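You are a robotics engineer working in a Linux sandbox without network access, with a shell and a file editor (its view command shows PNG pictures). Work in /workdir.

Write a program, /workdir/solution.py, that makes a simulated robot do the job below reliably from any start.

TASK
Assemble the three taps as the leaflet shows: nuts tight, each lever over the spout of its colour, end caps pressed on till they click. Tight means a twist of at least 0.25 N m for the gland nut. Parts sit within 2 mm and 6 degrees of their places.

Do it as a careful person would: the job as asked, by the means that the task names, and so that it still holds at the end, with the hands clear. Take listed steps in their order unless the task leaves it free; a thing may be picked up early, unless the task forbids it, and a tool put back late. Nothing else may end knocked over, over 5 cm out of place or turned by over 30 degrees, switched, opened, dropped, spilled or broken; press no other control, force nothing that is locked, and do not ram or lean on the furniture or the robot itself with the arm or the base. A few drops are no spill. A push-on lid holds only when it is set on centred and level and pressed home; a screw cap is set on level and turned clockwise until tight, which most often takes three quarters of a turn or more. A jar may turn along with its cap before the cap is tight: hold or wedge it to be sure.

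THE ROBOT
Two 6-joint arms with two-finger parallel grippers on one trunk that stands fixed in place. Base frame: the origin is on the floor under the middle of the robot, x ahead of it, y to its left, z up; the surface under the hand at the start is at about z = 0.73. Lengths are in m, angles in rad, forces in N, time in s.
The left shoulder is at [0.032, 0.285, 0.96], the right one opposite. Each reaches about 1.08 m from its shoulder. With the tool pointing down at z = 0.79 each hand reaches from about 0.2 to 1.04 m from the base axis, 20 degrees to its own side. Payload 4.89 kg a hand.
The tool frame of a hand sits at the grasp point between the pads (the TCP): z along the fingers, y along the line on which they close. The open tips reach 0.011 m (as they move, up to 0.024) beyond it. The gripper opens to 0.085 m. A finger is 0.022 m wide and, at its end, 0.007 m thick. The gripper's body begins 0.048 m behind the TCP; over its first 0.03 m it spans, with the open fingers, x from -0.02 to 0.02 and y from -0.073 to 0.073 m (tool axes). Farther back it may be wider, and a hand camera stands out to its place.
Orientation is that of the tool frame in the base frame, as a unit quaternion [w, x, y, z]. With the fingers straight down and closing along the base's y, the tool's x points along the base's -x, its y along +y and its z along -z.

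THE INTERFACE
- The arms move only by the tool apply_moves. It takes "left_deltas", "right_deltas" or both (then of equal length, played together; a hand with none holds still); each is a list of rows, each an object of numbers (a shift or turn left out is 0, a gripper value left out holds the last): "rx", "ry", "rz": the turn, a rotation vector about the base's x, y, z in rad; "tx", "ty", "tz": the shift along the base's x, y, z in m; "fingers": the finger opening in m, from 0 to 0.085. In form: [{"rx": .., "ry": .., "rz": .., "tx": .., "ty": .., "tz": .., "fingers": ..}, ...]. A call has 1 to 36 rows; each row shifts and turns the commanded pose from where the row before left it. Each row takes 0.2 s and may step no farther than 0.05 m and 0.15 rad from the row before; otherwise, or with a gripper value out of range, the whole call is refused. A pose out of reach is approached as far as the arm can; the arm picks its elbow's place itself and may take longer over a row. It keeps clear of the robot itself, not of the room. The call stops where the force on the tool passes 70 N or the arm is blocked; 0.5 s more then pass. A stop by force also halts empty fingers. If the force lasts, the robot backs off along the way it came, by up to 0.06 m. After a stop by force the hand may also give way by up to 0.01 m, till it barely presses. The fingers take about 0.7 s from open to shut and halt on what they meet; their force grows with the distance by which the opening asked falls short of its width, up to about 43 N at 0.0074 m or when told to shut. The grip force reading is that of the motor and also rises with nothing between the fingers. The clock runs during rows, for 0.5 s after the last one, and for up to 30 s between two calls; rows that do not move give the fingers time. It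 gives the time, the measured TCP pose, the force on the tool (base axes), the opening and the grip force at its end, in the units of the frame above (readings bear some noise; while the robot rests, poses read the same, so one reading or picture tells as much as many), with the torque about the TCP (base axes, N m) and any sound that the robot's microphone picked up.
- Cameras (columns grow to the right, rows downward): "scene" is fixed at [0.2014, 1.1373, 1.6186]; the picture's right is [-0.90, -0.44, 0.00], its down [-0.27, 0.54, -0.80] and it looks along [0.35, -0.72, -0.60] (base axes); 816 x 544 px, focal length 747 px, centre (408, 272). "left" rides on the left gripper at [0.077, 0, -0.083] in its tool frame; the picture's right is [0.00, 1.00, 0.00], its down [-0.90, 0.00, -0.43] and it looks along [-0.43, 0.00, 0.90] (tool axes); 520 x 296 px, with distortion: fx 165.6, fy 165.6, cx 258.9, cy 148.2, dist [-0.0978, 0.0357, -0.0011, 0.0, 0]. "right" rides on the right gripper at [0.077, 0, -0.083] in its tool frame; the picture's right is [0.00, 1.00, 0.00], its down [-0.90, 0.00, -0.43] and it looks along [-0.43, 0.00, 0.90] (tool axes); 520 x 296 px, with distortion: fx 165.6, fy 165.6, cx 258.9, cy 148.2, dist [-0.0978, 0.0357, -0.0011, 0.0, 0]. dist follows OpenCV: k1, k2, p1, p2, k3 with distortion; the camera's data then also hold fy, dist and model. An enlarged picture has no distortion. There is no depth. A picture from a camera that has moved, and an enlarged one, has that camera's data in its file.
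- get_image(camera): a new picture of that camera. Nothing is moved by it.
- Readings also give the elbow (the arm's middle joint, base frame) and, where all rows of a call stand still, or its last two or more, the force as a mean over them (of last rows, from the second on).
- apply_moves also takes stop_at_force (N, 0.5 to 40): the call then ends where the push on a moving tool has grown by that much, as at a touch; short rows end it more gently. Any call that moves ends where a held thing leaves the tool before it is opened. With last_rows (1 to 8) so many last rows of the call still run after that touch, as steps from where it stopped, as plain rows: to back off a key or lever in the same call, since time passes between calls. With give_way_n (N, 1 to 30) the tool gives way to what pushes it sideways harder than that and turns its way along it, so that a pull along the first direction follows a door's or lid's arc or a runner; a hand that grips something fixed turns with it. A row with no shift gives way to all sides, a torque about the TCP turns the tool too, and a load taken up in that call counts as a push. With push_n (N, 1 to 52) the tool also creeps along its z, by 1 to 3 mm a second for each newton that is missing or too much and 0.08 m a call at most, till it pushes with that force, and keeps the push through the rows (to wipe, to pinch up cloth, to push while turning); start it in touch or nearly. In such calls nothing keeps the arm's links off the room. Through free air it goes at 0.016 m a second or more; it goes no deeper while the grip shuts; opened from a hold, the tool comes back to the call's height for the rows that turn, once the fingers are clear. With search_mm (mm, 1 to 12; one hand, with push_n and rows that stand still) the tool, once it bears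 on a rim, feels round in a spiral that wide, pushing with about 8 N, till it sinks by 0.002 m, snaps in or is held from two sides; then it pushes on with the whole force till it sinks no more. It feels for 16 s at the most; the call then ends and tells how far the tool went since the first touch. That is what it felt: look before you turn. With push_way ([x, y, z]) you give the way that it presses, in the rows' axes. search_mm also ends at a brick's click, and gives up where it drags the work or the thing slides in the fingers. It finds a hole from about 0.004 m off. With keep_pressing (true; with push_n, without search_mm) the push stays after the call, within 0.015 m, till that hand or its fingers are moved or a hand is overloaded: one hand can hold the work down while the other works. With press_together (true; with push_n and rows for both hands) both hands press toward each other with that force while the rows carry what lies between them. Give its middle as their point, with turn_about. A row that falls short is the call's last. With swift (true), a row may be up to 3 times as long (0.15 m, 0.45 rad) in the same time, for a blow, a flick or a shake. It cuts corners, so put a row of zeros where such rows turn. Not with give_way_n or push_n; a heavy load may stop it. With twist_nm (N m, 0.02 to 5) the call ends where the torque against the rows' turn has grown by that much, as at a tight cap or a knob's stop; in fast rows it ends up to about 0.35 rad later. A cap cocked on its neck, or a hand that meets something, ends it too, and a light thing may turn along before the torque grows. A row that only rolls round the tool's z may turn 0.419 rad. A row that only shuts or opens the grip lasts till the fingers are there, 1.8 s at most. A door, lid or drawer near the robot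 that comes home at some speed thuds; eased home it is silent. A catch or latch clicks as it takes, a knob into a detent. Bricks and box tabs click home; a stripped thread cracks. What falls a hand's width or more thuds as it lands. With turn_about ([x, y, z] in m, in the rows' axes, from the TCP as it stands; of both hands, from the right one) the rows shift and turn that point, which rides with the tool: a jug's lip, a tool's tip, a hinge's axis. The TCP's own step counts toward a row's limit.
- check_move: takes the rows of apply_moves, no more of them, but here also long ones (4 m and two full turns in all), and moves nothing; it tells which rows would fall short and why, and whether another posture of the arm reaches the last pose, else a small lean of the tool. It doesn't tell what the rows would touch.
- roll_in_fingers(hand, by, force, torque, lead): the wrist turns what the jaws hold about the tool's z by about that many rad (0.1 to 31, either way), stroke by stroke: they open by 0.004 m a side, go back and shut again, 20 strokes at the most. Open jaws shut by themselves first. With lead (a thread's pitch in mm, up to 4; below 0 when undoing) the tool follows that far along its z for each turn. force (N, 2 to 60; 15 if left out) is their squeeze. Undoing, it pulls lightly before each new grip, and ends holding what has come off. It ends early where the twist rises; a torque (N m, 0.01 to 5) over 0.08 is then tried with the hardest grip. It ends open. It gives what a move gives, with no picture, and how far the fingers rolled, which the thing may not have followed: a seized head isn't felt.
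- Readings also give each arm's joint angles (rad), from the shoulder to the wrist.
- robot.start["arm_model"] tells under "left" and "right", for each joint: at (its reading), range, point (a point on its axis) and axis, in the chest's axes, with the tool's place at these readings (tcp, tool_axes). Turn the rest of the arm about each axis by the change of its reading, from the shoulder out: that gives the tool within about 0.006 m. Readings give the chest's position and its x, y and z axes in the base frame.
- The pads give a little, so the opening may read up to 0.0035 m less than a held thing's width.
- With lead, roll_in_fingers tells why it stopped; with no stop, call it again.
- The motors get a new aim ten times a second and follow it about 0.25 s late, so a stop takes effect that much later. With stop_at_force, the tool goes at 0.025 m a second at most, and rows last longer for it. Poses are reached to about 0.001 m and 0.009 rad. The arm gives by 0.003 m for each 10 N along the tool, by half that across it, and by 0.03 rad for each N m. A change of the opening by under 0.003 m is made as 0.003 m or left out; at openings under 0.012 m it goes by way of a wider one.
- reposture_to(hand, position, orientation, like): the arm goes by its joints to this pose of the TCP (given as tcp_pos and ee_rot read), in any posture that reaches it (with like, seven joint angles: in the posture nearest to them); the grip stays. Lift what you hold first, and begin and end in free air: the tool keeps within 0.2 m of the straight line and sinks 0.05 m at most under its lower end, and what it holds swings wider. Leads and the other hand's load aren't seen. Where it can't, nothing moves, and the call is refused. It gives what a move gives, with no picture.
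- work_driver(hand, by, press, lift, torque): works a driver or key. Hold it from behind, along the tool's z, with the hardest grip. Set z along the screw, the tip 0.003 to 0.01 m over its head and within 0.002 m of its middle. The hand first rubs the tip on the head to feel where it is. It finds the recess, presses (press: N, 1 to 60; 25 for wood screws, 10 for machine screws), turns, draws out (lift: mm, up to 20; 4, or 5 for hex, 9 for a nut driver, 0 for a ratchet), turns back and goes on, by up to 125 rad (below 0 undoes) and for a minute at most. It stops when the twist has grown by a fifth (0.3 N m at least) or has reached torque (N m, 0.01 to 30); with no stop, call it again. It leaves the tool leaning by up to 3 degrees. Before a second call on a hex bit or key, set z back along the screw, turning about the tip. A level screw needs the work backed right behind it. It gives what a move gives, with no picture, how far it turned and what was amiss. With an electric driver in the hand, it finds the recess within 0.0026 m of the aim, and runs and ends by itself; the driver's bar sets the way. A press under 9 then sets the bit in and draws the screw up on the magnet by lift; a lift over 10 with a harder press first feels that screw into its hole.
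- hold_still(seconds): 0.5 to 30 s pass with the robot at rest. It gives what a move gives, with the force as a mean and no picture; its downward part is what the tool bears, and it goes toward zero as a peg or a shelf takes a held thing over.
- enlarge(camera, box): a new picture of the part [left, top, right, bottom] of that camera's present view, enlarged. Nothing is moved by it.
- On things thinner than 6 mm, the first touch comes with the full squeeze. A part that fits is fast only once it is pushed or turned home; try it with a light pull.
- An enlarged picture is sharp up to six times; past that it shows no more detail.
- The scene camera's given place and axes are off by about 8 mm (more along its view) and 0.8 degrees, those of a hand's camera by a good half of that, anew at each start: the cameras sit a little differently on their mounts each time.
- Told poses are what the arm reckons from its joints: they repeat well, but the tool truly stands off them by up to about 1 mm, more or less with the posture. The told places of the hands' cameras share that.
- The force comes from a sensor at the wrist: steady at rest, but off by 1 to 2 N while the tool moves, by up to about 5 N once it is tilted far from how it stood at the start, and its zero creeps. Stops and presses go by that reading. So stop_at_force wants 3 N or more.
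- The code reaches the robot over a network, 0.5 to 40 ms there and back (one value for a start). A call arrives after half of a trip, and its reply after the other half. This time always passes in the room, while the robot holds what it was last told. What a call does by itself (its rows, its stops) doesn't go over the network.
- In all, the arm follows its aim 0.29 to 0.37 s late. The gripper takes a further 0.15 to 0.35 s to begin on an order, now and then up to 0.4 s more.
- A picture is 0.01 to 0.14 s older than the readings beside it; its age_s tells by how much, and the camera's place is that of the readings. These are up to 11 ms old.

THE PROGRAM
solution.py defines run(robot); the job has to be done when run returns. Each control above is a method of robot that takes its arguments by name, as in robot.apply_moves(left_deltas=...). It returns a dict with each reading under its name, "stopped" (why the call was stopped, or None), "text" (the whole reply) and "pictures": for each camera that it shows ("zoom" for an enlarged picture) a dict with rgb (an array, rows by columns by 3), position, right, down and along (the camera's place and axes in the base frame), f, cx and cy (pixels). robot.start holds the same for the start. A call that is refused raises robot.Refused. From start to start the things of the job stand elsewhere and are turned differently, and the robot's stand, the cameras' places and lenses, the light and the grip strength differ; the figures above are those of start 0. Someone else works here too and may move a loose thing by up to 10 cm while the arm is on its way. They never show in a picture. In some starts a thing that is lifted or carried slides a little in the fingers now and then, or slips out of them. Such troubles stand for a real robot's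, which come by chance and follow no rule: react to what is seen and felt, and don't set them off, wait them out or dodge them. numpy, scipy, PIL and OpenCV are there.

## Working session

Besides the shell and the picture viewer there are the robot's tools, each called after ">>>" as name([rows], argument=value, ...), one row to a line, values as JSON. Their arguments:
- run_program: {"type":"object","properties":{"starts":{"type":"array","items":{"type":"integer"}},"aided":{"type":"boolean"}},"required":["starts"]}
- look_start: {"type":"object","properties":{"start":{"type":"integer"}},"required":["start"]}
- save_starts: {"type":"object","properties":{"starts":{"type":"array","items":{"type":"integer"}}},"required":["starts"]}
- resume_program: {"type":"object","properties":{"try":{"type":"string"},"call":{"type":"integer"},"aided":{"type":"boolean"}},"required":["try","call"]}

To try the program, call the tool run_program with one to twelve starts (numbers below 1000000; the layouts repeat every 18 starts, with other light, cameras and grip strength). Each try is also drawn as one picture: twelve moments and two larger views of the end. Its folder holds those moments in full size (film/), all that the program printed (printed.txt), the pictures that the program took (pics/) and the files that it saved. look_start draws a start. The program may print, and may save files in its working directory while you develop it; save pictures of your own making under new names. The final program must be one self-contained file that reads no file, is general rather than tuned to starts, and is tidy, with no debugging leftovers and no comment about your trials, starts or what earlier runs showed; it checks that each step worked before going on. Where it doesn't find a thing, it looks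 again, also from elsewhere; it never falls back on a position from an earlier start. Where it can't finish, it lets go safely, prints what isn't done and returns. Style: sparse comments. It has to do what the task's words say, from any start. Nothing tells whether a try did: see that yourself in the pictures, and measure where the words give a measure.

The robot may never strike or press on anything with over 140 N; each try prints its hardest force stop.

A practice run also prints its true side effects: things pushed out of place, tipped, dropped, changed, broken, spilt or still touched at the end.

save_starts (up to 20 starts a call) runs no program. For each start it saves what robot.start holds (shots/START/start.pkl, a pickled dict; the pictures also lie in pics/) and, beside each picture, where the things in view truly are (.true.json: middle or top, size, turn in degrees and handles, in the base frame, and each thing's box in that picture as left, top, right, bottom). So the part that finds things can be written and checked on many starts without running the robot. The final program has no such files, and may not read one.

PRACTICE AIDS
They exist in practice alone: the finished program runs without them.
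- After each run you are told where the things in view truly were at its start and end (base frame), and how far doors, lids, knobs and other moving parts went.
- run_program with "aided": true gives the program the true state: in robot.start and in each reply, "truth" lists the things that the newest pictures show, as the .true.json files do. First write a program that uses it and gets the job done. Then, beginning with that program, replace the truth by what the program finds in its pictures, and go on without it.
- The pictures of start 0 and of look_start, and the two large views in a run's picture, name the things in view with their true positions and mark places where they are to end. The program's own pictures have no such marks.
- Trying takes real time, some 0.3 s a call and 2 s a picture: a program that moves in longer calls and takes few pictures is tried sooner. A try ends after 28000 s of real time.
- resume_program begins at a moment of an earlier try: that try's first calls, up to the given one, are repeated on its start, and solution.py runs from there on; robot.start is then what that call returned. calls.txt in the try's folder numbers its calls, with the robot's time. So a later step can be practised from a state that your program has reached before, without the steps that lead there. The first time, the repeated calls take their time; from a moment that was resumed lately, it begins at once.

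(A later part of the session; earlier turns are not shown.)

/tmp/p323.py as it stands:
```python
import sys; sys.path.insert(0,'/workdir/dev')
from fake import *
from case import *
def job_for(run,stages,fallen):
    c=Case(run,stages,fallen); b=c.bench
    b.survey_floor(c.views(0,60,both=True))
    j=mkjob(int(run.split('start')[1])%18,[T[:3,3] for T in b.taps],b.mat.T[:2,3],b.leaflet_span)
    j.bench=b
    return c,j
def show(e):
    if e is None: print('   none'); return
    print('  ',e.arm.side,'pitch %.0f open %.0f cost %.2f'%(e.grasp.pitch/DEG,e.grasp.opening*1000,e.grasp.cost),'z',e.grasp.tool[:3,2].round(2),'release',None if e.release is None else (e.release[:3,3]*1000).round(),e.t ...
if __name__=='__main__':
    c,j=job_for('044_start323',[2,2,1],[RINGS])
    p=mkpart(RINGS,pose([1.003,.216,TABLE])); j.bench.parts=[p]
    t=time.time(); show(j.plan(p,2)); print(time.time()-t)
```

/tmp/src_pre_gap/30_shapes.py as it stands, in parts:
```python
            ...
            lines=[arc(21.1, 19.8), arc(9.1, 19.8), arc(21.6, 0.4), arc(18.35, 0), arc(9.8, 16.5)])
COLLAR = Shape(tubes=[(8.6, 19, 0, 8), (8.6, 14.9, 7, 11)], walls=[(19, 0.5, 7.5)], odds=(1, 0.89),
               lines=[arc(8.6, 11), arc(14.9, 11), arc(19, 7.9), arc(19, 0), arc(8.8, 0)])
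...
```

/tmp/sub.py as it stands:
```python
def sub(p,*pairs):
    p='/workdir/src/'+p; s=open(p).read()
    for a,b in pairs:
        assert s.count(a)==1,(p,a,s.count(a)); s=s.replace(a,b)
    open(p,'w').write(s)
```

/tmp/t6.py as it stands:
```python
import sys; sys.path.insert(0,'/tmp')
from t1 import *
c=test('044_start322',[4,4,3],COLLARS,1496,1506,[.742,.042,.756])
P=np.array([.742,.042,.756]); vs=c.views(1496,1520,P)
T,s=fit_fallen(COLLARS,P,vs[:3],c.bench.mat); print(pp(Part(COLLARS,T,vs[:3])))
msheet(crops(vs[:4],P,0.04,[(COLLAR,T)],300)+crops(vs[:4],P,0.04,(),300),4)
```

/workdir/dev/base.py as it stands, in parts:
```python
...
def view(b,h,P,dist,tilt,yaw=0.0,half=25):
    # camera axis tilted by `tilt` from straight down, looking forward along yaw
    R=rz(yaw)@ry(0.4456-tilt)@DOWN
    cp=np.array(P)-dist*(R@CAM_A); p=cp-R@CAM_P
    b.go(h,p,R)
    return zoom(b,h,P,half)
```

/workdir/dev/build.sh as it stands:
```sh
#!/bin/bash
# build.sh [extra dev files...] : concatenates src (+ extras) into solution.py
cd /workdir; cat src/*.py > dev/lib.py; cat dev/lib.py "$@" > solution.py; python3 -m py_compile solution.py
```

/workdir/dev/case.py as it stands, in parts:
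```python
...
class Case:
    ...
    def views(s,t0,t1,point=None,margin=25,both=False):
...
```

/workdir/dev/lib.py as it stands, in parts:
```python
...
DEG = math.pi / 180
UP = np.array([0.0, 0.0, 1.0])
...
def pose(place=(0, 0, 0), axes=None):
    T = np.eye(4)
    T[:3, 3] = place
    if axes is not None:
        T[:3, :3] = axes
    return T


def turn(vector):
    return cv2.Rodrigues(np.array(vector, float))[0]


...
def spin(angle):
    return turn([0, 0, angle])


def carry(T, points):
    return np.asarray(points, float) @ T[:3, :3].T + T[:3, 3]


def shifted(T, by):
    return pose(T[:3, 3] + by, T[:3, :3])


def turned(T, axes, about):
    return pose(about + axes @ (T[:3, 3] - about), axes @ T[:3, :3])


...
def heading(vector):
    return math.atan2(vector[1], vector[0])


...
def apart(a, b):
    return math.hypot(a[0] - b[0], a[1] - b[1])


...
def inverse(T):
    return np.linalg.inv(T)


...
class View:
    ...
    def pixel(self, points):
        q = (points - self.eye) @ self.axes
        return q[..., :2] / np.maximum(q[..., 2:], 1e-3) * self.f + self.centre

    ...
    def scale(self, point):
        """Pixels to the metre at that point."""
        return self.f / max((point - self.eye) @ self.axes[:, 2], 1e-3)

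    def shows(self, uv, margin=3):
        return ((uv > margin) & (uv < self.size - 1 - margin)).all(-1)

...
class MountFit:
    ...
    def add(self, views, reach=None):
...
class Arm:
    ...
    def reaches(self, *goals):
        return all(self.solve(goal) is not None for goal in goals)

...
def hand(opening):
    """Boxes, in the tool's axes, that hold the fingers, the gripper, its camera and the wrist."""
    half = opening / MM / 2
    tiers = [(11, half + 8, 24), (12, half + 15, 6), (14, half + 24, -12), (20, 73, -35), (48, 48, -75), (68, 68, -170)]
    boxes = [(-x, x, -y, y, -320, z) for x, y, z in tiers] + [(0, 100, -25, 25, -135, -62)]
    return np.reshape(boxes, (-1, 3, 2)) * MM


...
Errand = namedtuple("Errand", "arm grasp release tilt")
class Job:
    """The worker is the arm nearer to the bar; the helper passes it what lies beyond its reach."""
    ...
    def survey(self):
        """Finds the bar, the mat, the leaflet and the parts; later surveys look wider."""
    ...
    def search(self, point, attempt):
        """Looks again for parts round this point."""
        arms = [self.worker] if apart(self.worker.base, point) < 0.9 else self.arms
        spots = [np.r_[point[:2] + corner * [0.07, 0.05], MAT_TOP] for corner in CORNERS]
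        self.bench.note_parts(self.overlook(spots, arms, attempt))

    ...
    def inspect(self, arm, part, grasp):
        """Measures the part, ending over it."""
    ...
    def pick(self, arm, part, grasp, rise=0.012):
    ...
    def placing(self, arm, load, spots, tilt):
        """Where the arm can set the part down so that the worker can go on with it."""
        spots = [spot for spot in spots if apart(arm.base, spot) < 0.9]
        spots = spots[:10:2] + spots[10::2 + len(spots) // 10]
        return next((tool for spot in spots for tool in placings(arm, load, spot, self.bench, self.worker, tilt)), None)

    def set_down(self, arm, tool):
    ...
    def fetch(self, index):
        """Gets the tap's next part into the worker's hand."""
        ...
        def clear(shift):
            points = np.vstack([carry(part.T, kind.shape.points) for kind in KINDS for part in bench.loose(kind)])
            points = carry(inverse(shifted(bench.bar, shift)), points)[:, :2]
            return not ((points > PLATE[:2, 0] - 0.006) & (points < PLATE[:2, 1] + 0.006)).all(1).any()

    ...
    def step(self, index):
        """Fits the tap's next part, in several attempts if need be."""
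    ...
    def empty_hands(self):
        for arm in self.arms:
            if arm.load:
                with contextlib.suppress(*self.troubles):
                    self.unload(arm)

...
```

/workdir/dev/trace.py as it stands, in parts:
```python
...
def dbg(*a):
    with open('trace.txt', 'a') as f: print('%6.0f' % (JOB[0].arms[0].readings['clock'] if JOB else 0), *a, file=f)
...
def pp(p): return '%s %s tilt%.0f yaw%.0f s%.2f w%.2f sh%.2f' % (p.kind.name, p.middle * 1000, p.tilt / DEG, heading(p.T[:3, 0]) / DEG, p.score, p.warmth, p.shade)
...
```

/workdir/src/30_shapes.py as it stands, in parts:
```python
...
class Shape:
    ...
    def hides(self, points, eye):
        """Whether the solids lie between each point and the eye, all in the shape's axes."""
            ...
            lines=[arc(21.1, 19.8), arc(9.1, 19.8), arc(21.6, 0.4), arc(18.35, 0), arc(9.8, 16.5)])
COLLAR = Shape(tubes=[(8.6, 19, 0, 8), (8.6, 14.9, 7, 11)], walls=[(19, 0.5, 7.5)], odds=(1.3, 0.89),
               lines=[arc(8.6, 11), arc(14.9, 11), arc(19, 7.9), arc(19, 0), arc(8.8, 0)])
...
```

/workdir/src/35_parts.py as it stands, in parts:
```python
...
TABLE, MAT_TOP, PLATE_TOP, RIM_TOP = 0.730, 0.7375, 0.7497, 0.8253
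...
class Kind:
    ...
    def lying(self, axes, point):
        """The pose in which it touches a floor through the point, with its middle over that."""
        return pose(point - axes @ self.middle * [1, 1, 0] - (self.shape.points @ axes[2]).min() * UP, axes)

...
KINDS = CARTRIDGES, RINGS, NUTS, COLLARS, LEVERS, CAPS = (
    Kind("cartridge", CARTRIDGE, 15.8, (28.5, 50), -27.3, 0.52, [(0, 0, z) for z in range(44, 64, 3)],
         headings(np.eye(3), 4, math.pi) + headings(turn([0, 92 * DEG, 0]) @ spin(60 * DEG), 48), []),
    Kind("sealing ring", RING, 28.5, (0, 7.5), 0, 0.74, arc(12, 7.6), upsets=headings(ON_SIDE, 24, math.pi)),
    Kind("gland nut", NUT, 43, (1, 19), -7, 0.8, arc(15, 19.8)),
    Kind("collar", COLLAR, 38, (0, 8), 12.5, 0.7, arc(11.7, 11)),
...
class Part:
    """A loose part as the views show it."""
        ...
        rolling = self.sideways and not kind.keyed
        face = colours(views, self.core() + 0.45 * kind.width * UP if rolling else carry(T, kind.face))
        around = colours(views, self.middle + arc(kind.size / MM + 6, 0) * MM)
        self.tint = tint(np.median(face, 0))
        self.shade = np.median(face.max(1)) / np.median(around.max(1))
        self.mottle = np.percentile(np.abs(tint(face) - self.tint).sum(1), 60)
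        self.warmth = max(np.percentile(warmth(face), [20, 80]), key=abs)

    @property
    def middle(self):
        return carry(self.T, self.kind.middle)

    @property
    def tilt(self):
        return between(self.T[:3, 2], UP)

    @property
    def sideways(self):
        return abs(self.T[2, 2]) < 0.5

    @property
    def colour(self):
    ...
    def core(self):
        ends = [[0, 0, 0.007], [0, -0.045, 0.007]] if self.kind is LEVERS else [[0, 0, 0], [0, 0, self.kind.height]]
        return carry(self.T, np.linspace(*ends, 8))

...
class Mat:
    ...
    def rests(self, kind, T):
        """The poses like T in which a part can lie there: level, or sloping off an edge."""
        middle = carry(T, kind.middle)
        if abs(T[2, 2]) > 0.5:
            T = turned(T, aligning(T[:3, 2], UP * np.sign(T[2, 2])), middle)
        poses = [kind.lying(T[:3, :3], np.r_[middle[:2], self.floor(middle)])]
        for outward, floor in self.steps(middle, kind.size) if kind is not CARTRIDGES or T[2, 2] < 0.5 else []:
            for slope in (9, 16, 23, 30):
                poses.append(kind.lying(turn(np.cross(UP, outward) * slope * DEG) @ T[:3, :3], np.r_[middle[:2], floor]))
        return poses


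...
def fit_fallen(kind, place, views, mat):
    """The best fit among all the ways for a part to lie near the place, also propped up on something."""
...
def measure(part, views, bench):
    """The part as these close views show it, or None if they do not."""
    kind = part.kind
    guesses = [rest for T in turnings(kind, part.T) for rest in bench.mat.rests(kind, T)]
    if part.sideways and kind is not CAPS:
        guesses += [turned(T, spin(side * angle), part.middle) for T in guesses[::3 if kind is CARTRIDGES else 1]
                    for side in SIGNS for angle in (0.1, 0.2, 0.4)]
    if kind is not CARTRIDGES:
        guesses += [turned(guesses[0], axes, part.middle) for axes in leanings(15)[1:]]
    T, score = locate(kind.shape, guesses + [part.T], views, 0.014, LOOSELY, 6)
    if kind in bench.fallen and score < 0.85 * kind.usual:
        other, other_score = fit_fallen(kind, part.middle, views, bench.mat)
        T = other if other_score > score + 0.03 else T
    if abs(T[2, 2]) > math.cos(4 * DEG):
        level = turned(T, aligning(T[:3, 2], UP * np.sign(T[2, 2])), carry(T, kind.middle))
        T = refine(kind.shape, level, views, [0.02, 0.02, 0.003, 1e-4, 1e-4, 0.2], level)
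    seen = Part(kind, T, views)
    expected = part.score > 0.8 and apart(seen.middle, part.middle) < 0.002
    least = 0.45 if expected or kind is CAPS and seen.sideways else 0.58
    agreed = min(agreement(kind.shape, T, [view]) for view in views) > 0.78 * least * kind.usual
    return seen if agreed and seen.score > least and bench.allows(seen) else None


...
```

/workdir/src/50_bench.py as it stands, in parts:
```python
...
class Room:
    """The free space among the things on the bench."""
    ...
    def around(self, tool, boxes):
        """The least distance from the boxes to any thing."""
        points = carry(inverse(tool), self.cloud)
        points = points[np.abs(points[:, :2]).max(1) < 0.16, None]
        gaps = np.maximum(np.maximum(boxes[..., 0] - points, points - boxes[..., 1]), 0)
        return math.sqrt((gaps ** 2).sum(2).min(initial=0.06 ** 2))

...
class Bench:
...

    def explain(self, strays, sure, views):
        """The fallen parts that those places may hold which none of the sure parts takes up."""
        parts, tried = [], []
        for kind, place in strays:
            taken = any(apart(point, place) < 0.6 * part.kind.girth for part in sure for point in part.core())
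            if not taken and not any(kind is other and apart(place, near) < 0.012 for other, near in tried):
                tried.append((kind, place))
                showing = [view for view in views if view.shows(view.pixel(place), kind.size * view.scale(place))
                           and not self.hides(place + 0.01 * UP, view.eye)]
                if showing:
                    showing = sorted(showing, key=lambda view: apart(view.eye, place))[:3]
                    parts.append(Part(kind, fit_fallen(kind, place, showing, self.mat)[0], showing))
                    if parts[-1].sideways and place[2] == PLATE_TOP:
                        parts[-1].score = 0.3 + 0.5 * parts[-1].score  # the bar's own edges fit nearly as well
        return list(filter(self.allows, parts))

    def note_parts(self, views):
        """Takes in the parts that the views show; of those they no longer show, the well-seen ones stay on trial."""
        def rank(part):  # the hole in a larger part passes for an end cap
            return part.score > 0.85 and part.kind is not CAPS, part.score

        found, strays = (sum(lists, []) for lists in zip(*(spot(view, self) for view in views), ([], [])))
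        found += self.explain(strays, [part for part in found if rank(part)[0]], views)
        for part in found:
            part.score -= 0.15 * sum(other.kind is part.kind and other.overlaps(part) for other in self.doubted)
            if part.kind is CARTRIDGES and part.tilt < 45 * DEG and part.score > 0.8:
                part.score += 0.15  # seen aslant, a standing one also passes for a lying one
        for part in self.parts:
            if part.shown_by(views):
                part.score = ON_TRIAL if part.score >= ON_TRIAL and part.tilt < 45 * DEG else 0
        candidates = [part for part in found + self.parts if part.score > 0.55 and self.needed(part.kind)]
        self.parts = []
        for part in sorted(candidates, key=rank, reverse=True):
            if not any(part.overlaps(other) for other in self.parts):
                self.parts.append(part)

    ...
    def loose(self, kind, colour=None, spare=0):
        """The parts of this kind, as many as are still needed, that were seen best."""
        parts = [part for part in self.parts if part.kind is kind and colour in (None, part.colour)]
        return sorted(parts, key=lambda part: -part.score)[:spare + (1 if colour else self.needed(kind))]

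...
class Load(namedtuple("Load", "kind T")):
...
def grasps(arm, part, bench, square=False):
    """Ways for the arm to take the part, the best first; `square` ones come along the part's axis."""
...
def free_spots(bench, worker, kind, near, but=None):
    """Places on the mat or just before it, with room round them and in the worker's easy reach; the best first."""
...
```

```bash
cd /workdir && python3 - <<'E'
import sys; sys.path.insert(0,'/tmp')
from sub import sub
sub('30_shapes.py',('odds=(1.3, 0.89)','odds=(1, 0.89)'))
s=open('/workdir/src/50_bench.py').read()
a=s.index('    def explain('); b=s.index('    def note_parts(')
new='''    def explain(self, strays, found, views):
        """The fallen parts that those places may hold which none of the parts found takes up."""
        parts, tried = [], []
        for kind, place in strays:
            owners = [part for part in found if part.sure or part.kind is kind and part.score > 0.75]
            showing = [view for view in views if view.shows(view.pixel(place), kind.size * view.scale(place))
                       and not self.hides(place + 0.01 * UP, view.eye)]
            taken = any(apart(point, place) < 0.6 * part.kind.girth for part in owners for point in part.core())
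            if taken or not showing or any(kind is other and apart(place, near) < 0.012 for other, near in tried):
                continue
            tried.append((kind, place))
            showing = sorted(showing, key=lambda view: apart(view.eye, place))[:3]
            part = Part(kind, fit_fallen(kind, place, showing, self.mat)[0], showing)
            if part.sideways and place[2] == PLATE_TOP:
                part.score = 0.27 + part.score / 2  # the bar's own edges fit nearly as well
            elif part.sideways and kind is COLLARS:
                part.score = max(part.score, 0.72)  # its chrome mirrors the mat
            parts.append(part)
        return list(filter(self.allows, parts))

'''
open('/workdir/src/50_bench.py','w').write(s[:a]+new+s[b:])
sub('50_bench.py',
('''        def rank(part):  # the hole in a larger part passes for an end cap
            return part.score > 0.85 and part.kind is not CAPS, part.score

''',''),
('self.explain(strays, [part for part in found if rank(part)[0]], views)','self.explain(strays, found, views)'),
('sorted(candidates, key=rank, reverse=True)','sorted(candidates, key=lambda part: (part.sure, part.score), reverse=True)'))
sub('35_parts.py',
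('''    @property
    def colour(self):''','''    @property
    def sure(self):
        return self.score > 0.85 and self.kind is not CAPS  # the hole in a larger part passes for an end cap

    @property
    def colour(self):'''),
('least = 0.45 if expected or kind is CAPS and seen.sideways else 0.58','least = 0.45 if expected or kind in (COLLARS, CAPS) and seen.sideways else 0.58'))
E
cat > dev/exp_side.py <<'E'


# ---- dev experiment: lay parts on their sides, forget them, then find and right them
import random
def lay(s, kind, tilt):
    b, arm = s.bench, s.worker
    rng = random.Random(int(arm.readings['clock'] * 100))
    def errand_for(part):
        spots = free_spots(b, arm, kind, part.middle, part)
        for g in itertools.islice(grasps(arm, part, b), 200):
            if abs(tilt - abs(g.pitch)) < 50 * DEG:
                load = Load(kind, inverse(g.tool) @ part.T)
                tool = s.placing(arm, load, spots, tilt)
                if tool is not None: return Errand(arm, g, tool, tilt)
    for part in sorted(b.loose(kind), key=lambda p: abs(apart(arm.base, p.middle) - 0.62)):
        e = errand_for(part)
        if e is None: continue
        part = s.inspect(arm, part, e.grasp)
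        e = errand_for(part)
        if e is None: continue
        s.pick(arm, part, e.grasp)
        tool = s.placing(arm, arm.load, free_spots(b, arm, kind, part.middle), tilt)
        tool = e.release if tool is None else tool
        mid = carry(tool @ arm.load.T, kind.middle); room = Room(b); boxes = hand(arm.load.width + 0.013)
        for _ in range(20):
            t2 = turned(tool, spin(rng.uniform(-3.1, 3.1)), mid)
            if room.around(t2, boxes) > 0.01 and arm.reaches(t2, shifted(t2, 0.03 * UP), t2 @ pose(-0.05 * UP)): tool = t2; break
        part = s.set_down(arm, tool)
        dbg('LAID', pp(part), 'axis %.0f' % (heading(part.T[:3, 2]) / DEG))
        b.parts.remove(part)
        return part
def assemble_(s):
    b = s.bench
    s.survey()
    def mount_(index, part):
        dbg('MOUNT', KINDS[b.stages[index]].name, index, 'real %.0f' % (time.time() - T0))
        s.fetch(index); dbg('FETCHED'); s.set_down(s.worker, s.placing(s.worker, s.worker.load, free_spots(b, s.worker, s.worker.load.kind, s.worker.tool[:3, 3]), UPRIGHT))
    s.mount = mount_
    order = [COLLARS, CAPS, NUTS, LEVERS, RINGS]
    k = int(b.mat.T[0, 3] * 1e5) % 3
    for kind in order[k:] + order[:k]:
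        if time.time() - T0 > 1250: break
        b.fallen.clear()
        try: part = lay(s, kind, SIDEWAYS)
        except s.troubles as e: dbg('LAY FAILED', repr(e)); s.empty_hands(); continue
        if part is None: dbg('CANNOT LAY', kind.name); continue
        others = [p.middle for p in b.loose(kind)[:2]]
        def loose_(k_, colour=None, spare=0):
            if k_ is not kind: return Bench.loose(b, k_, colour, spare)
            ps = [p for p in b.parts if p.kind is kind and all(apart(p.middle, q) > 0.02 for q in others)]
            return sorted(ps, key=lambda p: -p.score)[:spare + 1]
        b.loose = loose_; b.fallen.add(kind)
        b.colours = [part.colour] * 3
        b.stages[2] = KINDS.index(kind)
        s.search(part.middle + [0.02, -0.02, 0], 0)
        s.step(2)
        del b.loose; b.stages[2] = 0
        print(kind.name, 'done at', round(s.worker.readings['clock']))
Job.assemble = assemble_
ATTEMPTS = 3
E
dev/build.sh dev/trace.py; python3 /tmp/t6.py | tail -7; dev/build.sh dev/trace.py dev/exp_side.py; awk 'length>120{print FILENAME": "FNR}' src/*.py
```

```text
044_start322 3 views 23 s
   collar [768. 326. 768.] tilt97 ax179 s0.74 w0.06 sh1.09 
   collar [746.  42. 756.] tilt107 ax-18 s0.72 w-0.07 sh1.25 <<<
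   collar [856. 267. 770.] tilt79 ax-2 s0.70 w0.04 sh0.81 
   collar [764. 134. 770.] tilt82 ax-1 s0.64 w0.06 sh1.57 
   collar [766. 252. 769.] tilt82 ax-1 s0.62 w0.06 sh1.35 
collar [741.  43. 755.] tilt90 ax169 s0.43 w-0.07 sh1.58
src/35_parts.py: 289
```

```bash
cd /workdir && python3 - <<'E'
import sys; sys.path.insert(0,'/tmp')
from sub import sub
sub('35_parts.py',
('''                poses.append(kind.lying(turn(np.cross(UP, outward) * slope * DEG) @ T[:3, :3], np.r_[middle[:2], floor]))
''','''                axes = turn(np.cross(UP, outward) * slope * DEG) @ T[:3, :3]
                poses.append(kind.lying(axes, np.r_[middle[:2], floor]))
'''))
E
dev/build.sh dev/trace.py dev/exp_side.py; awk 'length>120{print FILENAME": "FNR}' src/*.py
cat > /tmp/dry.py <<'E'
import sys; sys.path.insert(0,'/tmp')
from p323 import *
c,j=job_for('044_start324',[0,0,0],[])
b=j.bench; b.note_parts(c.views(0,60,both=True)); arm=j.worker
for kind in (COLLARS,CAPS,NUTS,LEVERS,RINGS):
    for part in b.loose(kind):
        t=time.time(); spots = free_spots(b, arm, kind, part.middle, part); ok=None
        for g in itertools.islice(grasps(arm, part, b), 200):
            if abs(SIDEWAYS - abs(g.pitch)) < 50 * DEG:
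                tool = j.placing(arm, Load(kind, inverse(g.tool) @ part.T), spots, SIDEWAYS)
                if tool is not None: ok=g; break
        print(pp(part), ok and round(ok.pitch/DEG), '%.1fs'%(time.time()-t))
E
python3 /tmp/dry.py
```

```text
collar [751. -73. 743.] tilt0 ax101 s1.01 w0.02 sh0.99 None 1.4s
collar [ 893. -142.  743.] tilt0 ax-97 s0.98 w-0.15 sh1.46 45 3.5s
collar [ 888. -331.  740.] tilt16 ax-91 s0.94 w-0.10 sh0.46 None 0.7s
end cap [646. -81. 743.] tilt0 ax10 s0.89 w0.01 sh1.26 None 1.4s
end cap [ 644. -240.  743.] tilt0 ax74 s0.85 w0.02 sh1.25 None 1.7s
end cap [ 650. -189.  743.] tilt0 ax102 s0.80 w0.02 sh2.31 None 1.4s
gland nut [595. 383. 747.] tilt0 ax-14 s1.10 w0.41 sh1.84 None 1.7s
gland nut [662. 476. 746.] tilt0 ax55 s1.08 w0.37 sh1.57 None 1.7s
gland nut [660. 552. 747.] tilt0 ax58 s1.08 w0.38 sh1.06 None 1.8s
lever [ 716. -174.  743.] tilt1 ax102 s1.12 w-0.02 sh2.10 54 0.8s
lever [910. -32. 743.] tilt0 ax167 s1.08 w-0.41 sh1.49 45 1.0s
lever [ 706. -251.  744.] tilt0 ax-144 s1.06 w0.47 sh2.02 45 0.9s
sealing ring [729. 555. 741.] tilt0 ax-83 s1.13 w0.04 sh0.60 None 1.1s
sealing ring [890. 268. 741.] tilt0 ax-89 s1.07 w0.04 sh0.54 None 1.1s
sealing ring [807. 575. 741.] tilt0 ax-69 s1.00 w0.02 sh0.45 None 1.4s
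```

```bash
cd /workdir && sed -i 's/for g in itertools.islice(grasps(arm, part, b), 200):/for g in itertools.islice((g for g in grasps(arm, part, b) if abs(g.pitch) > 40 * DEG), 40):/' dev/exp_side.py /tmp/dry.py && dev/build.sh dev/trace.py dev/exp_side.py && python3 /tmp/dry.py
```

```text
collar [751. -73. 743.] tilt0 ax101 s1.01 w0.02 sh0.99 45 2.7s
collar [ 893. -142.  743.] tilt0 ax-97 s0.98 w-0.15 sh1.46 45 3.5s
collar [ 888. -331.  740.] tilt16 ax-91 s0.94 w-0.10 sh0.46 None 0.7s
end cap [646. -81. 743.] tilt0 ax10 s0.89 w0.01 sh1.26 54 3.4s
end cap [ 644. -240.  743.] tilt0 ax74 s0.85 w0.02 sh1.25 54 4.4s
end cap [ 650. -189.  743.] tilt0 ax102 s0.80 w0.02 sh2.31 54 6.0s
gland nut [595. 383. 747.] tilt0 ax-14 s1.10 w0.41 sh1.84 45 5.6s
gland nut [662. 476. 746.] tilt0 ax55 s1.08 w0.37 sh1.57 45 4.7s
gland nut [660. 552. 747.] tilt0 ax58 s1.08 w0.38 sh1.06 45 4.2s
lever [ 716. -174.  743.] tilt1 ax102 s1.12 w-0.02 sh2.10 54 1.3s
lever [910. -32. 743.] tilt0 ax167 s1.08 w-0.41 sh1.49 45 1.1s
lever [ 706. -251.  744.] tilt0 ax-144 s1.06 w0.47 sh2.02 45 1.1s
sealing ring [729. 555. 741.] tilt0 ax-83 s1.13 w0.04 sh0.60 None 4.3s
sealing ring [890. 268. 741.] tilt0 ax-89 s1.07 w0.04 sh0.54 None 2.5s
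sealing ring [807. 575. 741.] tilt0 ax-69 s1.00 w0.02 sh0.45 None 1.7s
```

>>> run_program(starts=[342,343,344,345,346,347])

```text
start 342: the program ran to its end; ended at 779 s after 314 calls; force stops 0; side effects: none; picture: runs/045_start342/film.png
truly, at the start (base frame, m): tap bar middle [0.739, 0.136, 0.782], turned -70.0 degrees; tap cartridge middle [0.778, 0.352, 0.774], turned 159.0 degrees; sealing ring middle [0.889, 0.269, 0.742], turned 49.0 degrees; chrome collar middle [0.75, -0.073, 0.743], turned -93.0 degrees; white lever middle [0.715, -0.173, 0.745], turned -80.0 degrees; tap cartridge middle [0.932, 0.405, 0.774], turned -155.0 degrees; sealing ring middle [0.807, 0.575, 0.742], turned 37.0 degrees; chrome collar middle [0.892, -0.141, 0.743], turned -53.0 degrees; orange lever middle [0.704, -0.25, 0.745], turned 27.0 degrees; tap cartridge middle [0.853, 0.484, 0.774], turned 80.0 degrees; sealing ring middle [0.728, 0.555, 0.742], turned 85.0 degrees; chrome collar middle [0.887, -0.33, 0.743], turned -47.0 degrees; blue lever middle [0.908, -0.032, 0.745], turned 3.0 degrees; gland nut middle [0.594, 0.383, 0.748], turned -46.0 degrees; end cap middle [0.645, -0.079, 0.743], turned -91.0 degrees; gland nut middle [0.661, 0.475, 0.748], turned -104.0 degrees
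truly, at the end (base frame, m): tap bar middle [0.739, 0.136, 0.782], turned -70.0 degrees; tap cartridge middle [0.778, 0.352, 0.774], turned 159.0 degrees; sealing ring middle [0.889, 0.269, 0.742], turned 49.0 degrees; chrome collar middle [0.75, -0.073, 0.743], turned -93.0 degrees; white lever middle [0.626, 0.047, 0.745], turned -174.0 degrees; tap cartridge middle [0.932, 0.405, 0.774], turned -155.0 degrees; sealing ring middle [0.807, 0.575, 0.742], turned 37.0 degrees; chrome collar middle [0.689, -0.135, 0.743], turned 7.0 degrees; orange lever middle [0.704, -0.25, 0.745], turned 27.0 degrees; tap cartridge middle [0.853, 0.484, 0.774], turned 80.0 degrees; sealing ring middle [0.728, 0.555, 0.742], turned 85.0 degrees; chrome collar middle [0.887, -0.33, 0.743], turned -47.0 degrees; blue lever middle [0.908, -0.032, 0.745], turned 3.0 degrees; gland nut middle [0.594, 0.383, 0.748], turned -46.0 degrees; end cap middle [0.645, -0.079, 0.743], turned -91.0 degrees; gland nut middle [0.661, 0.475, 0.748], turned -104.0 degrees
gland nut done at 324
Tap 3: the lever was missed.
lever done at 514
collar done at 771
Not done on tap 1: cartridge, sealing ring, gland nut, collar, lever, end cap.
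Not done on tap 2: cartridge, sealing ring, gland nut, collar, lever, end cap.
Not done on tap 3: cartridge, sealing ring, gland nut, collar, lever, end cap.

start 343: the program ran to its end; ended at 691 s after 285 calls; force stops 0; side effects: none; picture: runs/045_start343/film.png
truly, at the start (base frame, m): tap bar middle [0.808, 0.14, 0.782], turned -91.0 degrees; tap cartridge middle [0.92, 0.173, 0.774], turned -162.0 degrees; sealing ring middle [0.788, 0.355, 0.742], turned -91.0 degrees; chrome collar middle [0.922, 0.103, 0.743], turned -108.0 degrees; white lever middle [0.768, -0.141, 0.745], turned -16.0 degrees; tap cartridge middle [0.936, 0.545, 0.774], turned 54.0 degrees; sealing ring middle [0.76, 0.49, 0.742], turned -167.0 degrees; chrome collar middle [0.946, -0.3, 0.743], turned 156.0 degrees; orange lever middle [0.814, -0.287, 0.745], turned -48.0 degrees; tap cartridge middle [0.855, 0.492, 0.774], turned -167.0 degrees; sealing ring middle [0.963, 0.446, 0.742], turned -140.0 degrees; chrome collar middle [0.858, -0.082, 0.743], turned 106.0 degrees; blue lever middle [0.78, -0.075, 0.745], turned -91.0 degrees; gland nut middle [0.648, 0.308, 0.748], turned -116.0 degrees; end cap middle [0.67, -0.052, 0.743], turned 13.0 degrees; gland nut middle [0.696, 0.228, 0.748], turned -92.0 degrees
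truly, at the end (base frame, m): tap bar middle [0.808, 0.14, 0.782], turned -91.0 degrees; tap cartridge middle [0.92, 0.173, 0.774], turned -162.0 degrees; sealing ring middle [0.788, 0.355, 0.742], turned -91.0 degrees; chrome collar middle [0.922, 0.103, 0.743], turned -108.0 degrees; white lever middle [0.768, -0.141, 0.745], turned -16.0 degrees; tap cartridge middle [0.936, 0.545, 0.774], turned 54.0 degrees; sealing ring middle [0.76, 0.49, 0.742], turned -167.0 degrees; chrome collar middle [0.946, -0.3, 0.743], turned 156.0 degrees; orange lever middle [0.814, -0.287, 0.745], turned -48.0 degrees; tap cartridge middle [0.855, 0.492, 0.774], turned -167.0 degrees; sealing ring middle [0.963, 0.446, 0.742], turned -140.0 degrees; chrome collar middle [0.663, 0.153, 0.743], turned 119.0 degrees; blue lever middle [0.695, 0.096, 0.745], turned 132.0 degrees; gland nut middle [0.668, 0.332, 0.748], turned 40.0 degrees; end cap middle [0.67, -0.052, 0.743], turned 13.0 degrees; gland nut middle [0.696, 0.228, 0.748], turned -92.0 degrees
gland nut done at 332
Tap 3: the lever is not where it was.
lever done at 460
collar done at 683
Not done on tap 1: cartridge, sealing ring, gland nut, collar, lever, end cap.
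Not done on tap 2: cartridge, sealing ring, gland nut, collar, lever, end cap.
Not done on tap 3: cartridge, sealing ring, gland nut, collar, lever, end cap.

start 344: the program ran to its end; ended at 708 s after 274 calls; force stops 0; side effects: none; picture: runs/045_start344/film.png
truly, at the start (base frame, m): tap bar middle [0.64, 0.301, 0.782], turned 92.0 degrees; tap cartridge middle [0.773, 0.455, 0.774], turned 67.0 degrees; sealing ring middle [0.702, 0.556, 0.742], turned 28.0 degrees; chrome collar middle [0.81, 0.131, 0.743], turned 177.0 degrees; white lever middle [0.718, 0.013, 0.745], turned -46.0 degrees; tap cartridge middle [0.785, 0.798, 0.774], turned -66.0 degrees; sealing ring middle [0.734, 0.785, 0.742], turned 151.0 degrees; chrome collar middle [0.828, -0.089, 0.743], turned -21.0 degrees; orange lever middle [0.682, -0.086, 0.745], turned 21.0 degrees; tap cartridge middle [0.707, 0.712, 0.774], turned -113.0 degrees; sealing ring middle [0.649, 0.591, 0.742], turned 59.0 degrees; chrome collar middle [0.608, -0.041, 0.743], turned -88.0 degrees; blue lever middle [0.803, 0.373, 0.745], turned 11.0 degrees; gland nut middle [0.537, 0.799, 0.748], turned -123.0 degrees; end cap middle [0.481, 0.396, 0.743], turned -136.0 degrees; gland nut middle [0.501, 0.533, 0.748], turned 122.0 degrees
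truly, at the end (base frame, m): tap bar middle [0.64, 0.301, 0.782], turned 92.0 degrees; tap cartridge middle [0.773, 0.455, 0.774], turned 67.0 degrees; sealing ring middle [0.702, 0.556, 0.742], turned 28.0 degrees; chrome collar middle [0.81, 0.131, 0.743], turned 177.0 degrees; white lever middle [0.729, 0.029, 0.771], turned 134.0 degrees; tap cartridge middle [0.785, 0.798, 0.774], turned -66.0 degrees; sealing ring middle [0.734, 0.785, 0.742], turned 151.0 degrees; chrome collar middle [0.828, -0.089, 0.743], turned -21.0 degrees; orange lever middle [0.682, -0.086, 0.745], turned 21.0 degrees; tap cartridge middle [0.707, 0.712, 0.774], turned -113.0 degrees; sealing ring middle [0.649, 0.591, 0.742], turned 59.0 degrees; chrome collar middle [0.608, -0.041, 0.743], turned -88.0 degrees; blue lever middle [0.803, 0.373, 0.745], turned 11.0 degrees; gland nut middle [0.61, 0.751, 0.748], turned 91.0 degrees; end cap middle [0.481, 0.396, 0.743], turned -136.0 degrees; gland nut middle [0.501, 0.533, 0.748], turned 122.0 degrees
Tap 3: no further end cap is to be seen.
end cap done at 338
gland nut done at 500
Tap 3: the lever is not where it was.
lever done at 697
Not done on tap 1: cartridge, sealing ring, gland nut, collar, lever, end cap.
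Not done on tap 2: cartridge, sealing ring, gland nut, collar, lever, end cap.
Not done on tap 3: cartridge, sealing ring, gland nut, collar, lever, end cap.

start 345: the program ran to its end; ended at 556 s after 260 calls; force stops 0; side effects: none; picture: runs/045_start345/film.png
truly, at the start (base frame, m): tap bar middle [0.725, 0.19, 0.782], turned -90.0 degrees; tap cartridge middle [0.846, 0.389, 0.774], turned -114.0 degrees; sealing ring middle [0.852, 0.295, 0.742], turned -88.0 degrees; chrome collar middle [0.827, -0.006, 0.743], turned -14.0 degrees; white lever middle [0.701, -0.105, 0.745], turned -90.0 degrees; tap cartridge middle [0.84, 0.456, 0.774], turned -147.0 degrees; sealing ring middle [0.749, 0.412, 0.742], turned -20.0 degrees; chrome collar middle [0.717, -0.269, 0.743], turned 1.0 degrees; orange lever middle [0.741, -0.198, 0.745], turned -30.0 degrees; tap cartridge middle [0.784, 0.727, 0.742], turned -15.0 degrees; sealing ring middle [0.687, 0.589, 0.742], turned -147.0 degrees; chrome collar middle [0.808, -0.263, 0.743], turned 140.0 degrees; blue lever middle [0.851, 0.184, 0.745], turned 124.0 degrees; gland nut middle [0.506, 0.085, 0.74], turned -142.0 degrees; end cap middle [0.628, 0.007, 0.743], turned 93.0 degrees; gland nut middle [0.512, 0.31, 0.745], turned 16.0 degrees
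truly, at the end (base frame, m): tap bar middle [0.725, 0.19, 0.782], turned -90.0 degrees; tap cartridge middle [0.846, 0.389, 0.774], turned -114.0 degrees; sealing ring middle [0.852, 0.295, 0.742], turned -88.0 degrees; chrome collar middle [0.58, 0.161, 0.743], turned -83.0 degrees; white lever middle [0.731, -0.123, 0.745], turned 30.0 degrees; tap cartridge middle [0.84, 0.456, 0.774], turned -147.0 degrees; sealing ring middle [0.749, 0.412, 0.742], turned -20.0 degrees; chrome collar middle [0.717, -0.269, 0.743], turned 1.0 degrees; orange lever middle [0.741, -0.198, 0.745], turned -30.0 degrees; tap cartridge middle [0.784, 0.727, 0.742], turned -15.0 degrees; sealing ring middle [0.687, 0.589, 0.742], turned -147.0 degrees; chrome collar middle [0.808, -0.263, 0.743], turned 140.0 degrees; blue lever middle [0.851, 0.184, 0.745], turned 124.0 degrees; gland nut middle [0.506, 0.085, 0.74], turned -142.0 degrees; end cap middle [0.581, -0.019, 0.743], turned -29.0 degrees; gland nut middle [0.512, 0.31, 0.745], turned 16.0 degrees
collar done at 391
end cap done at 548
Not done on tap 1: cartridge, sealing ring, gland nut, collar, lever, end cap.
Not done on tap 2: cartridge, sealing ring, gland nut, collar, lever, end cap.
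Not done on tap 3: cartridge, sealing ring, gland nut, collar, lever, end cap.

start 346: the program ran to its end; ended at 632 s after 238 calls; force stops 0; side effects: none; picture: runs/045_start346/film.png
truly, at the start (base frame, m): tap bar middle [0.725, 0.245, 0.782], turned -89.0 degrees; tap cartridge middle [0.82, 0.45, 0.774], turned -86.0 degrees; sealing ring middle [0.739, 0.454, 0.742], turned 122.0 degrees; chrome collar middle [0.846, 0.037, 0.743], turned -175.0 degrees; white lever middle [0.726, -0.049, 0.745], turned -92.0 degrees; tap cartridge middle [0.871, 0.56, 0.774], turned -9.0 degrees; sealing ring middle [0.655, 0.634, 0.742], turned -37.0 degrees; chrome collar middle [0.876, -0.135, 0.743], turned 87.0 degrees; orange lever middle [0.733, -0.219, 0.744], turned -102.0 degrees; tap cartridge middle [0.872, 0.467, 0.774], turned -168.0 degrees; sealing ring middle [0.792, 0.573, 0.742], turned 43.0 degrees; chrome collar middle [0.75, -0.111, 0.743], turned 37.0 degrees; blue lever middle [0.681, 0.034, 0.745], turned -88.0 degrees; gland nut middle [0.517, 0.357, 0.746], turned 31.0 degrees; end cap middle [0.601, 0.027, 0.743], turned -89.0 degrees; gland nut middle [0.589, 0.399, 0.748], turned 140.0 degrees
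truly, at the end (base frame, m): tap bar middle [0.725, 0.245, 0.782], turned -89.0 degrees; tap cartridge middle [0.82, 0.45, 0.774], turned -86.0 degrees; sealing ring middle [0.739, 0.454, 0.742], turned 122.0 degrees; chrome collar middle [0.846, 0.037, 0.743], turned -175.0 degrees; white lever middle [0.726, -0.049, 0.745], turned -92.0 degrees; tap cartridge middle [0.871, 0.56, 0.774], turned -9.0 degrees; sealing ring middle [0.655, 0.634, 0.742], turned -37.0 degrees; chrome collar middle [0.876, -0.135, 0.743], turned 87.0 degrees; orange lever middle [0.733, -0.219, 0.744], turned -102.0 degrees; tap cartridge middle [0.872, 0.467, 0.774], turned -168.0 degrees; sealing ring middle [0.792, 0.573, 0.742], turned 43.0 degrees; chrome collar middle [0.652, -0.154, 0.756], turned 106.0 degrees; blue lever middle [0.582, 0.132, 0.771], turned 29.0 degrees; gland nut middle [0.517, 0.357, 0.746], turned 31.0 degrees; end cap middle [0.601, 0.027, 0.743], turned -89.0 degrees; gland nut middle [0.574, 0.471, 0.76], turned 0.0 degrees
gland nut done at 296
Tap 3: the lever is not where it was.
lever done at 452
Tap 3: the collar cannot be taken where it lies.
collar done at 597
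Not done on tap 1: cartridge, sealing ring, gland nut, collar, lever, end cap.
Not done on tap 2: cartridge, sealing ring, gland nut, collar, lever, end cap.
Not done on tap 3: cartridge, sealing ring, gland nut, collar, lever, end cap.

start 347: the program ran to its end; ended at 642 s after 272 calls; force stops 0; side effects: none; picture: runs/045_start347/film.png
truly, at the start (base frame, m): tap bar middle [0.825, 0.14, 0.782], turned -90.0 degrees; tap cartridge middle [0.807, 0.339, 0.774], turned 59.0 degrees; sealing ring middle [0.945, 0.124, 0.742], turned -66.0 degrees; chrome collar middle [0.938, -0.043, 0.743], turned -128.0 degrees; white lever middle [0.844, -0.157, 0.745], turned -5.0 degrees; tap cartridge middle [0.892, 0.477, 0.774], turned -86.0 degrees; sealing ring middle [0.914, 0.593, 0.742], turned -20.0 degrees; chrome collar middle [0.896, -0.323, 0.743], turned -152.0 degrees; orange lever middle [0.783, -0.226, 0.745], turned 167.0 degrees; tap cartridge middle [0.748, 0.494, 0.774], turned -91.0 degrees; sealing ring middle [0.908, 0.534, 0.742], turned 166.0 degrees; chrome collar middle [0.973, -0.176, 0.743], turned -25.0 degrees; blue lever middle [0.876, -0.077, 0.745], turned 9.0 degrees; gland nut middle [0.711, 0.305, 0.748], turned 119.0 degrees; end cap middle [0.695, -0.075, 0.743], turned -90.0 degrees; gland nut middle [0.638, 0.352, 0.748], turned 63.0 degrees
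truly, at the end (base frame, m): tap bar middle [0.825, 0.14, 0.782], turned -90.0 degrees; tap cartridge middle [0.807, 0.339, 0.774], turned 59.0 degrees; sealing ring middle [0.945, 0.124, 0.742], turned -66.0 degrees; chrome collar middle [0.938, -0.043, 0.743], turned -128.0 degrees; white lever middle [0.844, -0.157, 0.745], turned -5.0 degrees; tap cartridge middle [0.892, 0.477, 0.774], turned -86.0 degrees; sealing ring middle [0.914, 0.593, 0.742], turned -20.0 degrees; chrome collar middle [0.896, -0.323, 0.743], turned -152.0 degrees; orange lever middle [0.683, 0.049, 0.771], turned 157.0 degrees; tap cartridge middle [0.748, 0.494, 0.774], turned -91.0 degrees; sealing ring middle [0.908, 0.534, 0.742], turned 166.0 degrees; chrome collar middle [0.973, -0.176, 0.743], turned -25.0 degrees; blue lever middle [0.876, -0.077, 0.745], turned 9.0 degrees; gland nut middle [0.711, 0.305, 0.748], turned 119.0 degrees; end cap middle [0.68, -0.05, 0.743], turned 14.0 degrees; gland nut middle [0.638, 0.352, 0.748], turned 63.0 degrees
end cap done at 352
gland nut done at 494
Tap 3: that lever has another colour.
lever done at 631
Not done on tap 1: cartridge, sealing ring, gland nut, collar, lever, end cap.
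Not done on tap 2: cartridge, sealing ring, gland nut, collar, lever, end cap.
Not done on tap 3: cartridge, sealing ring, gland nut, collar, lever, end cap.
```

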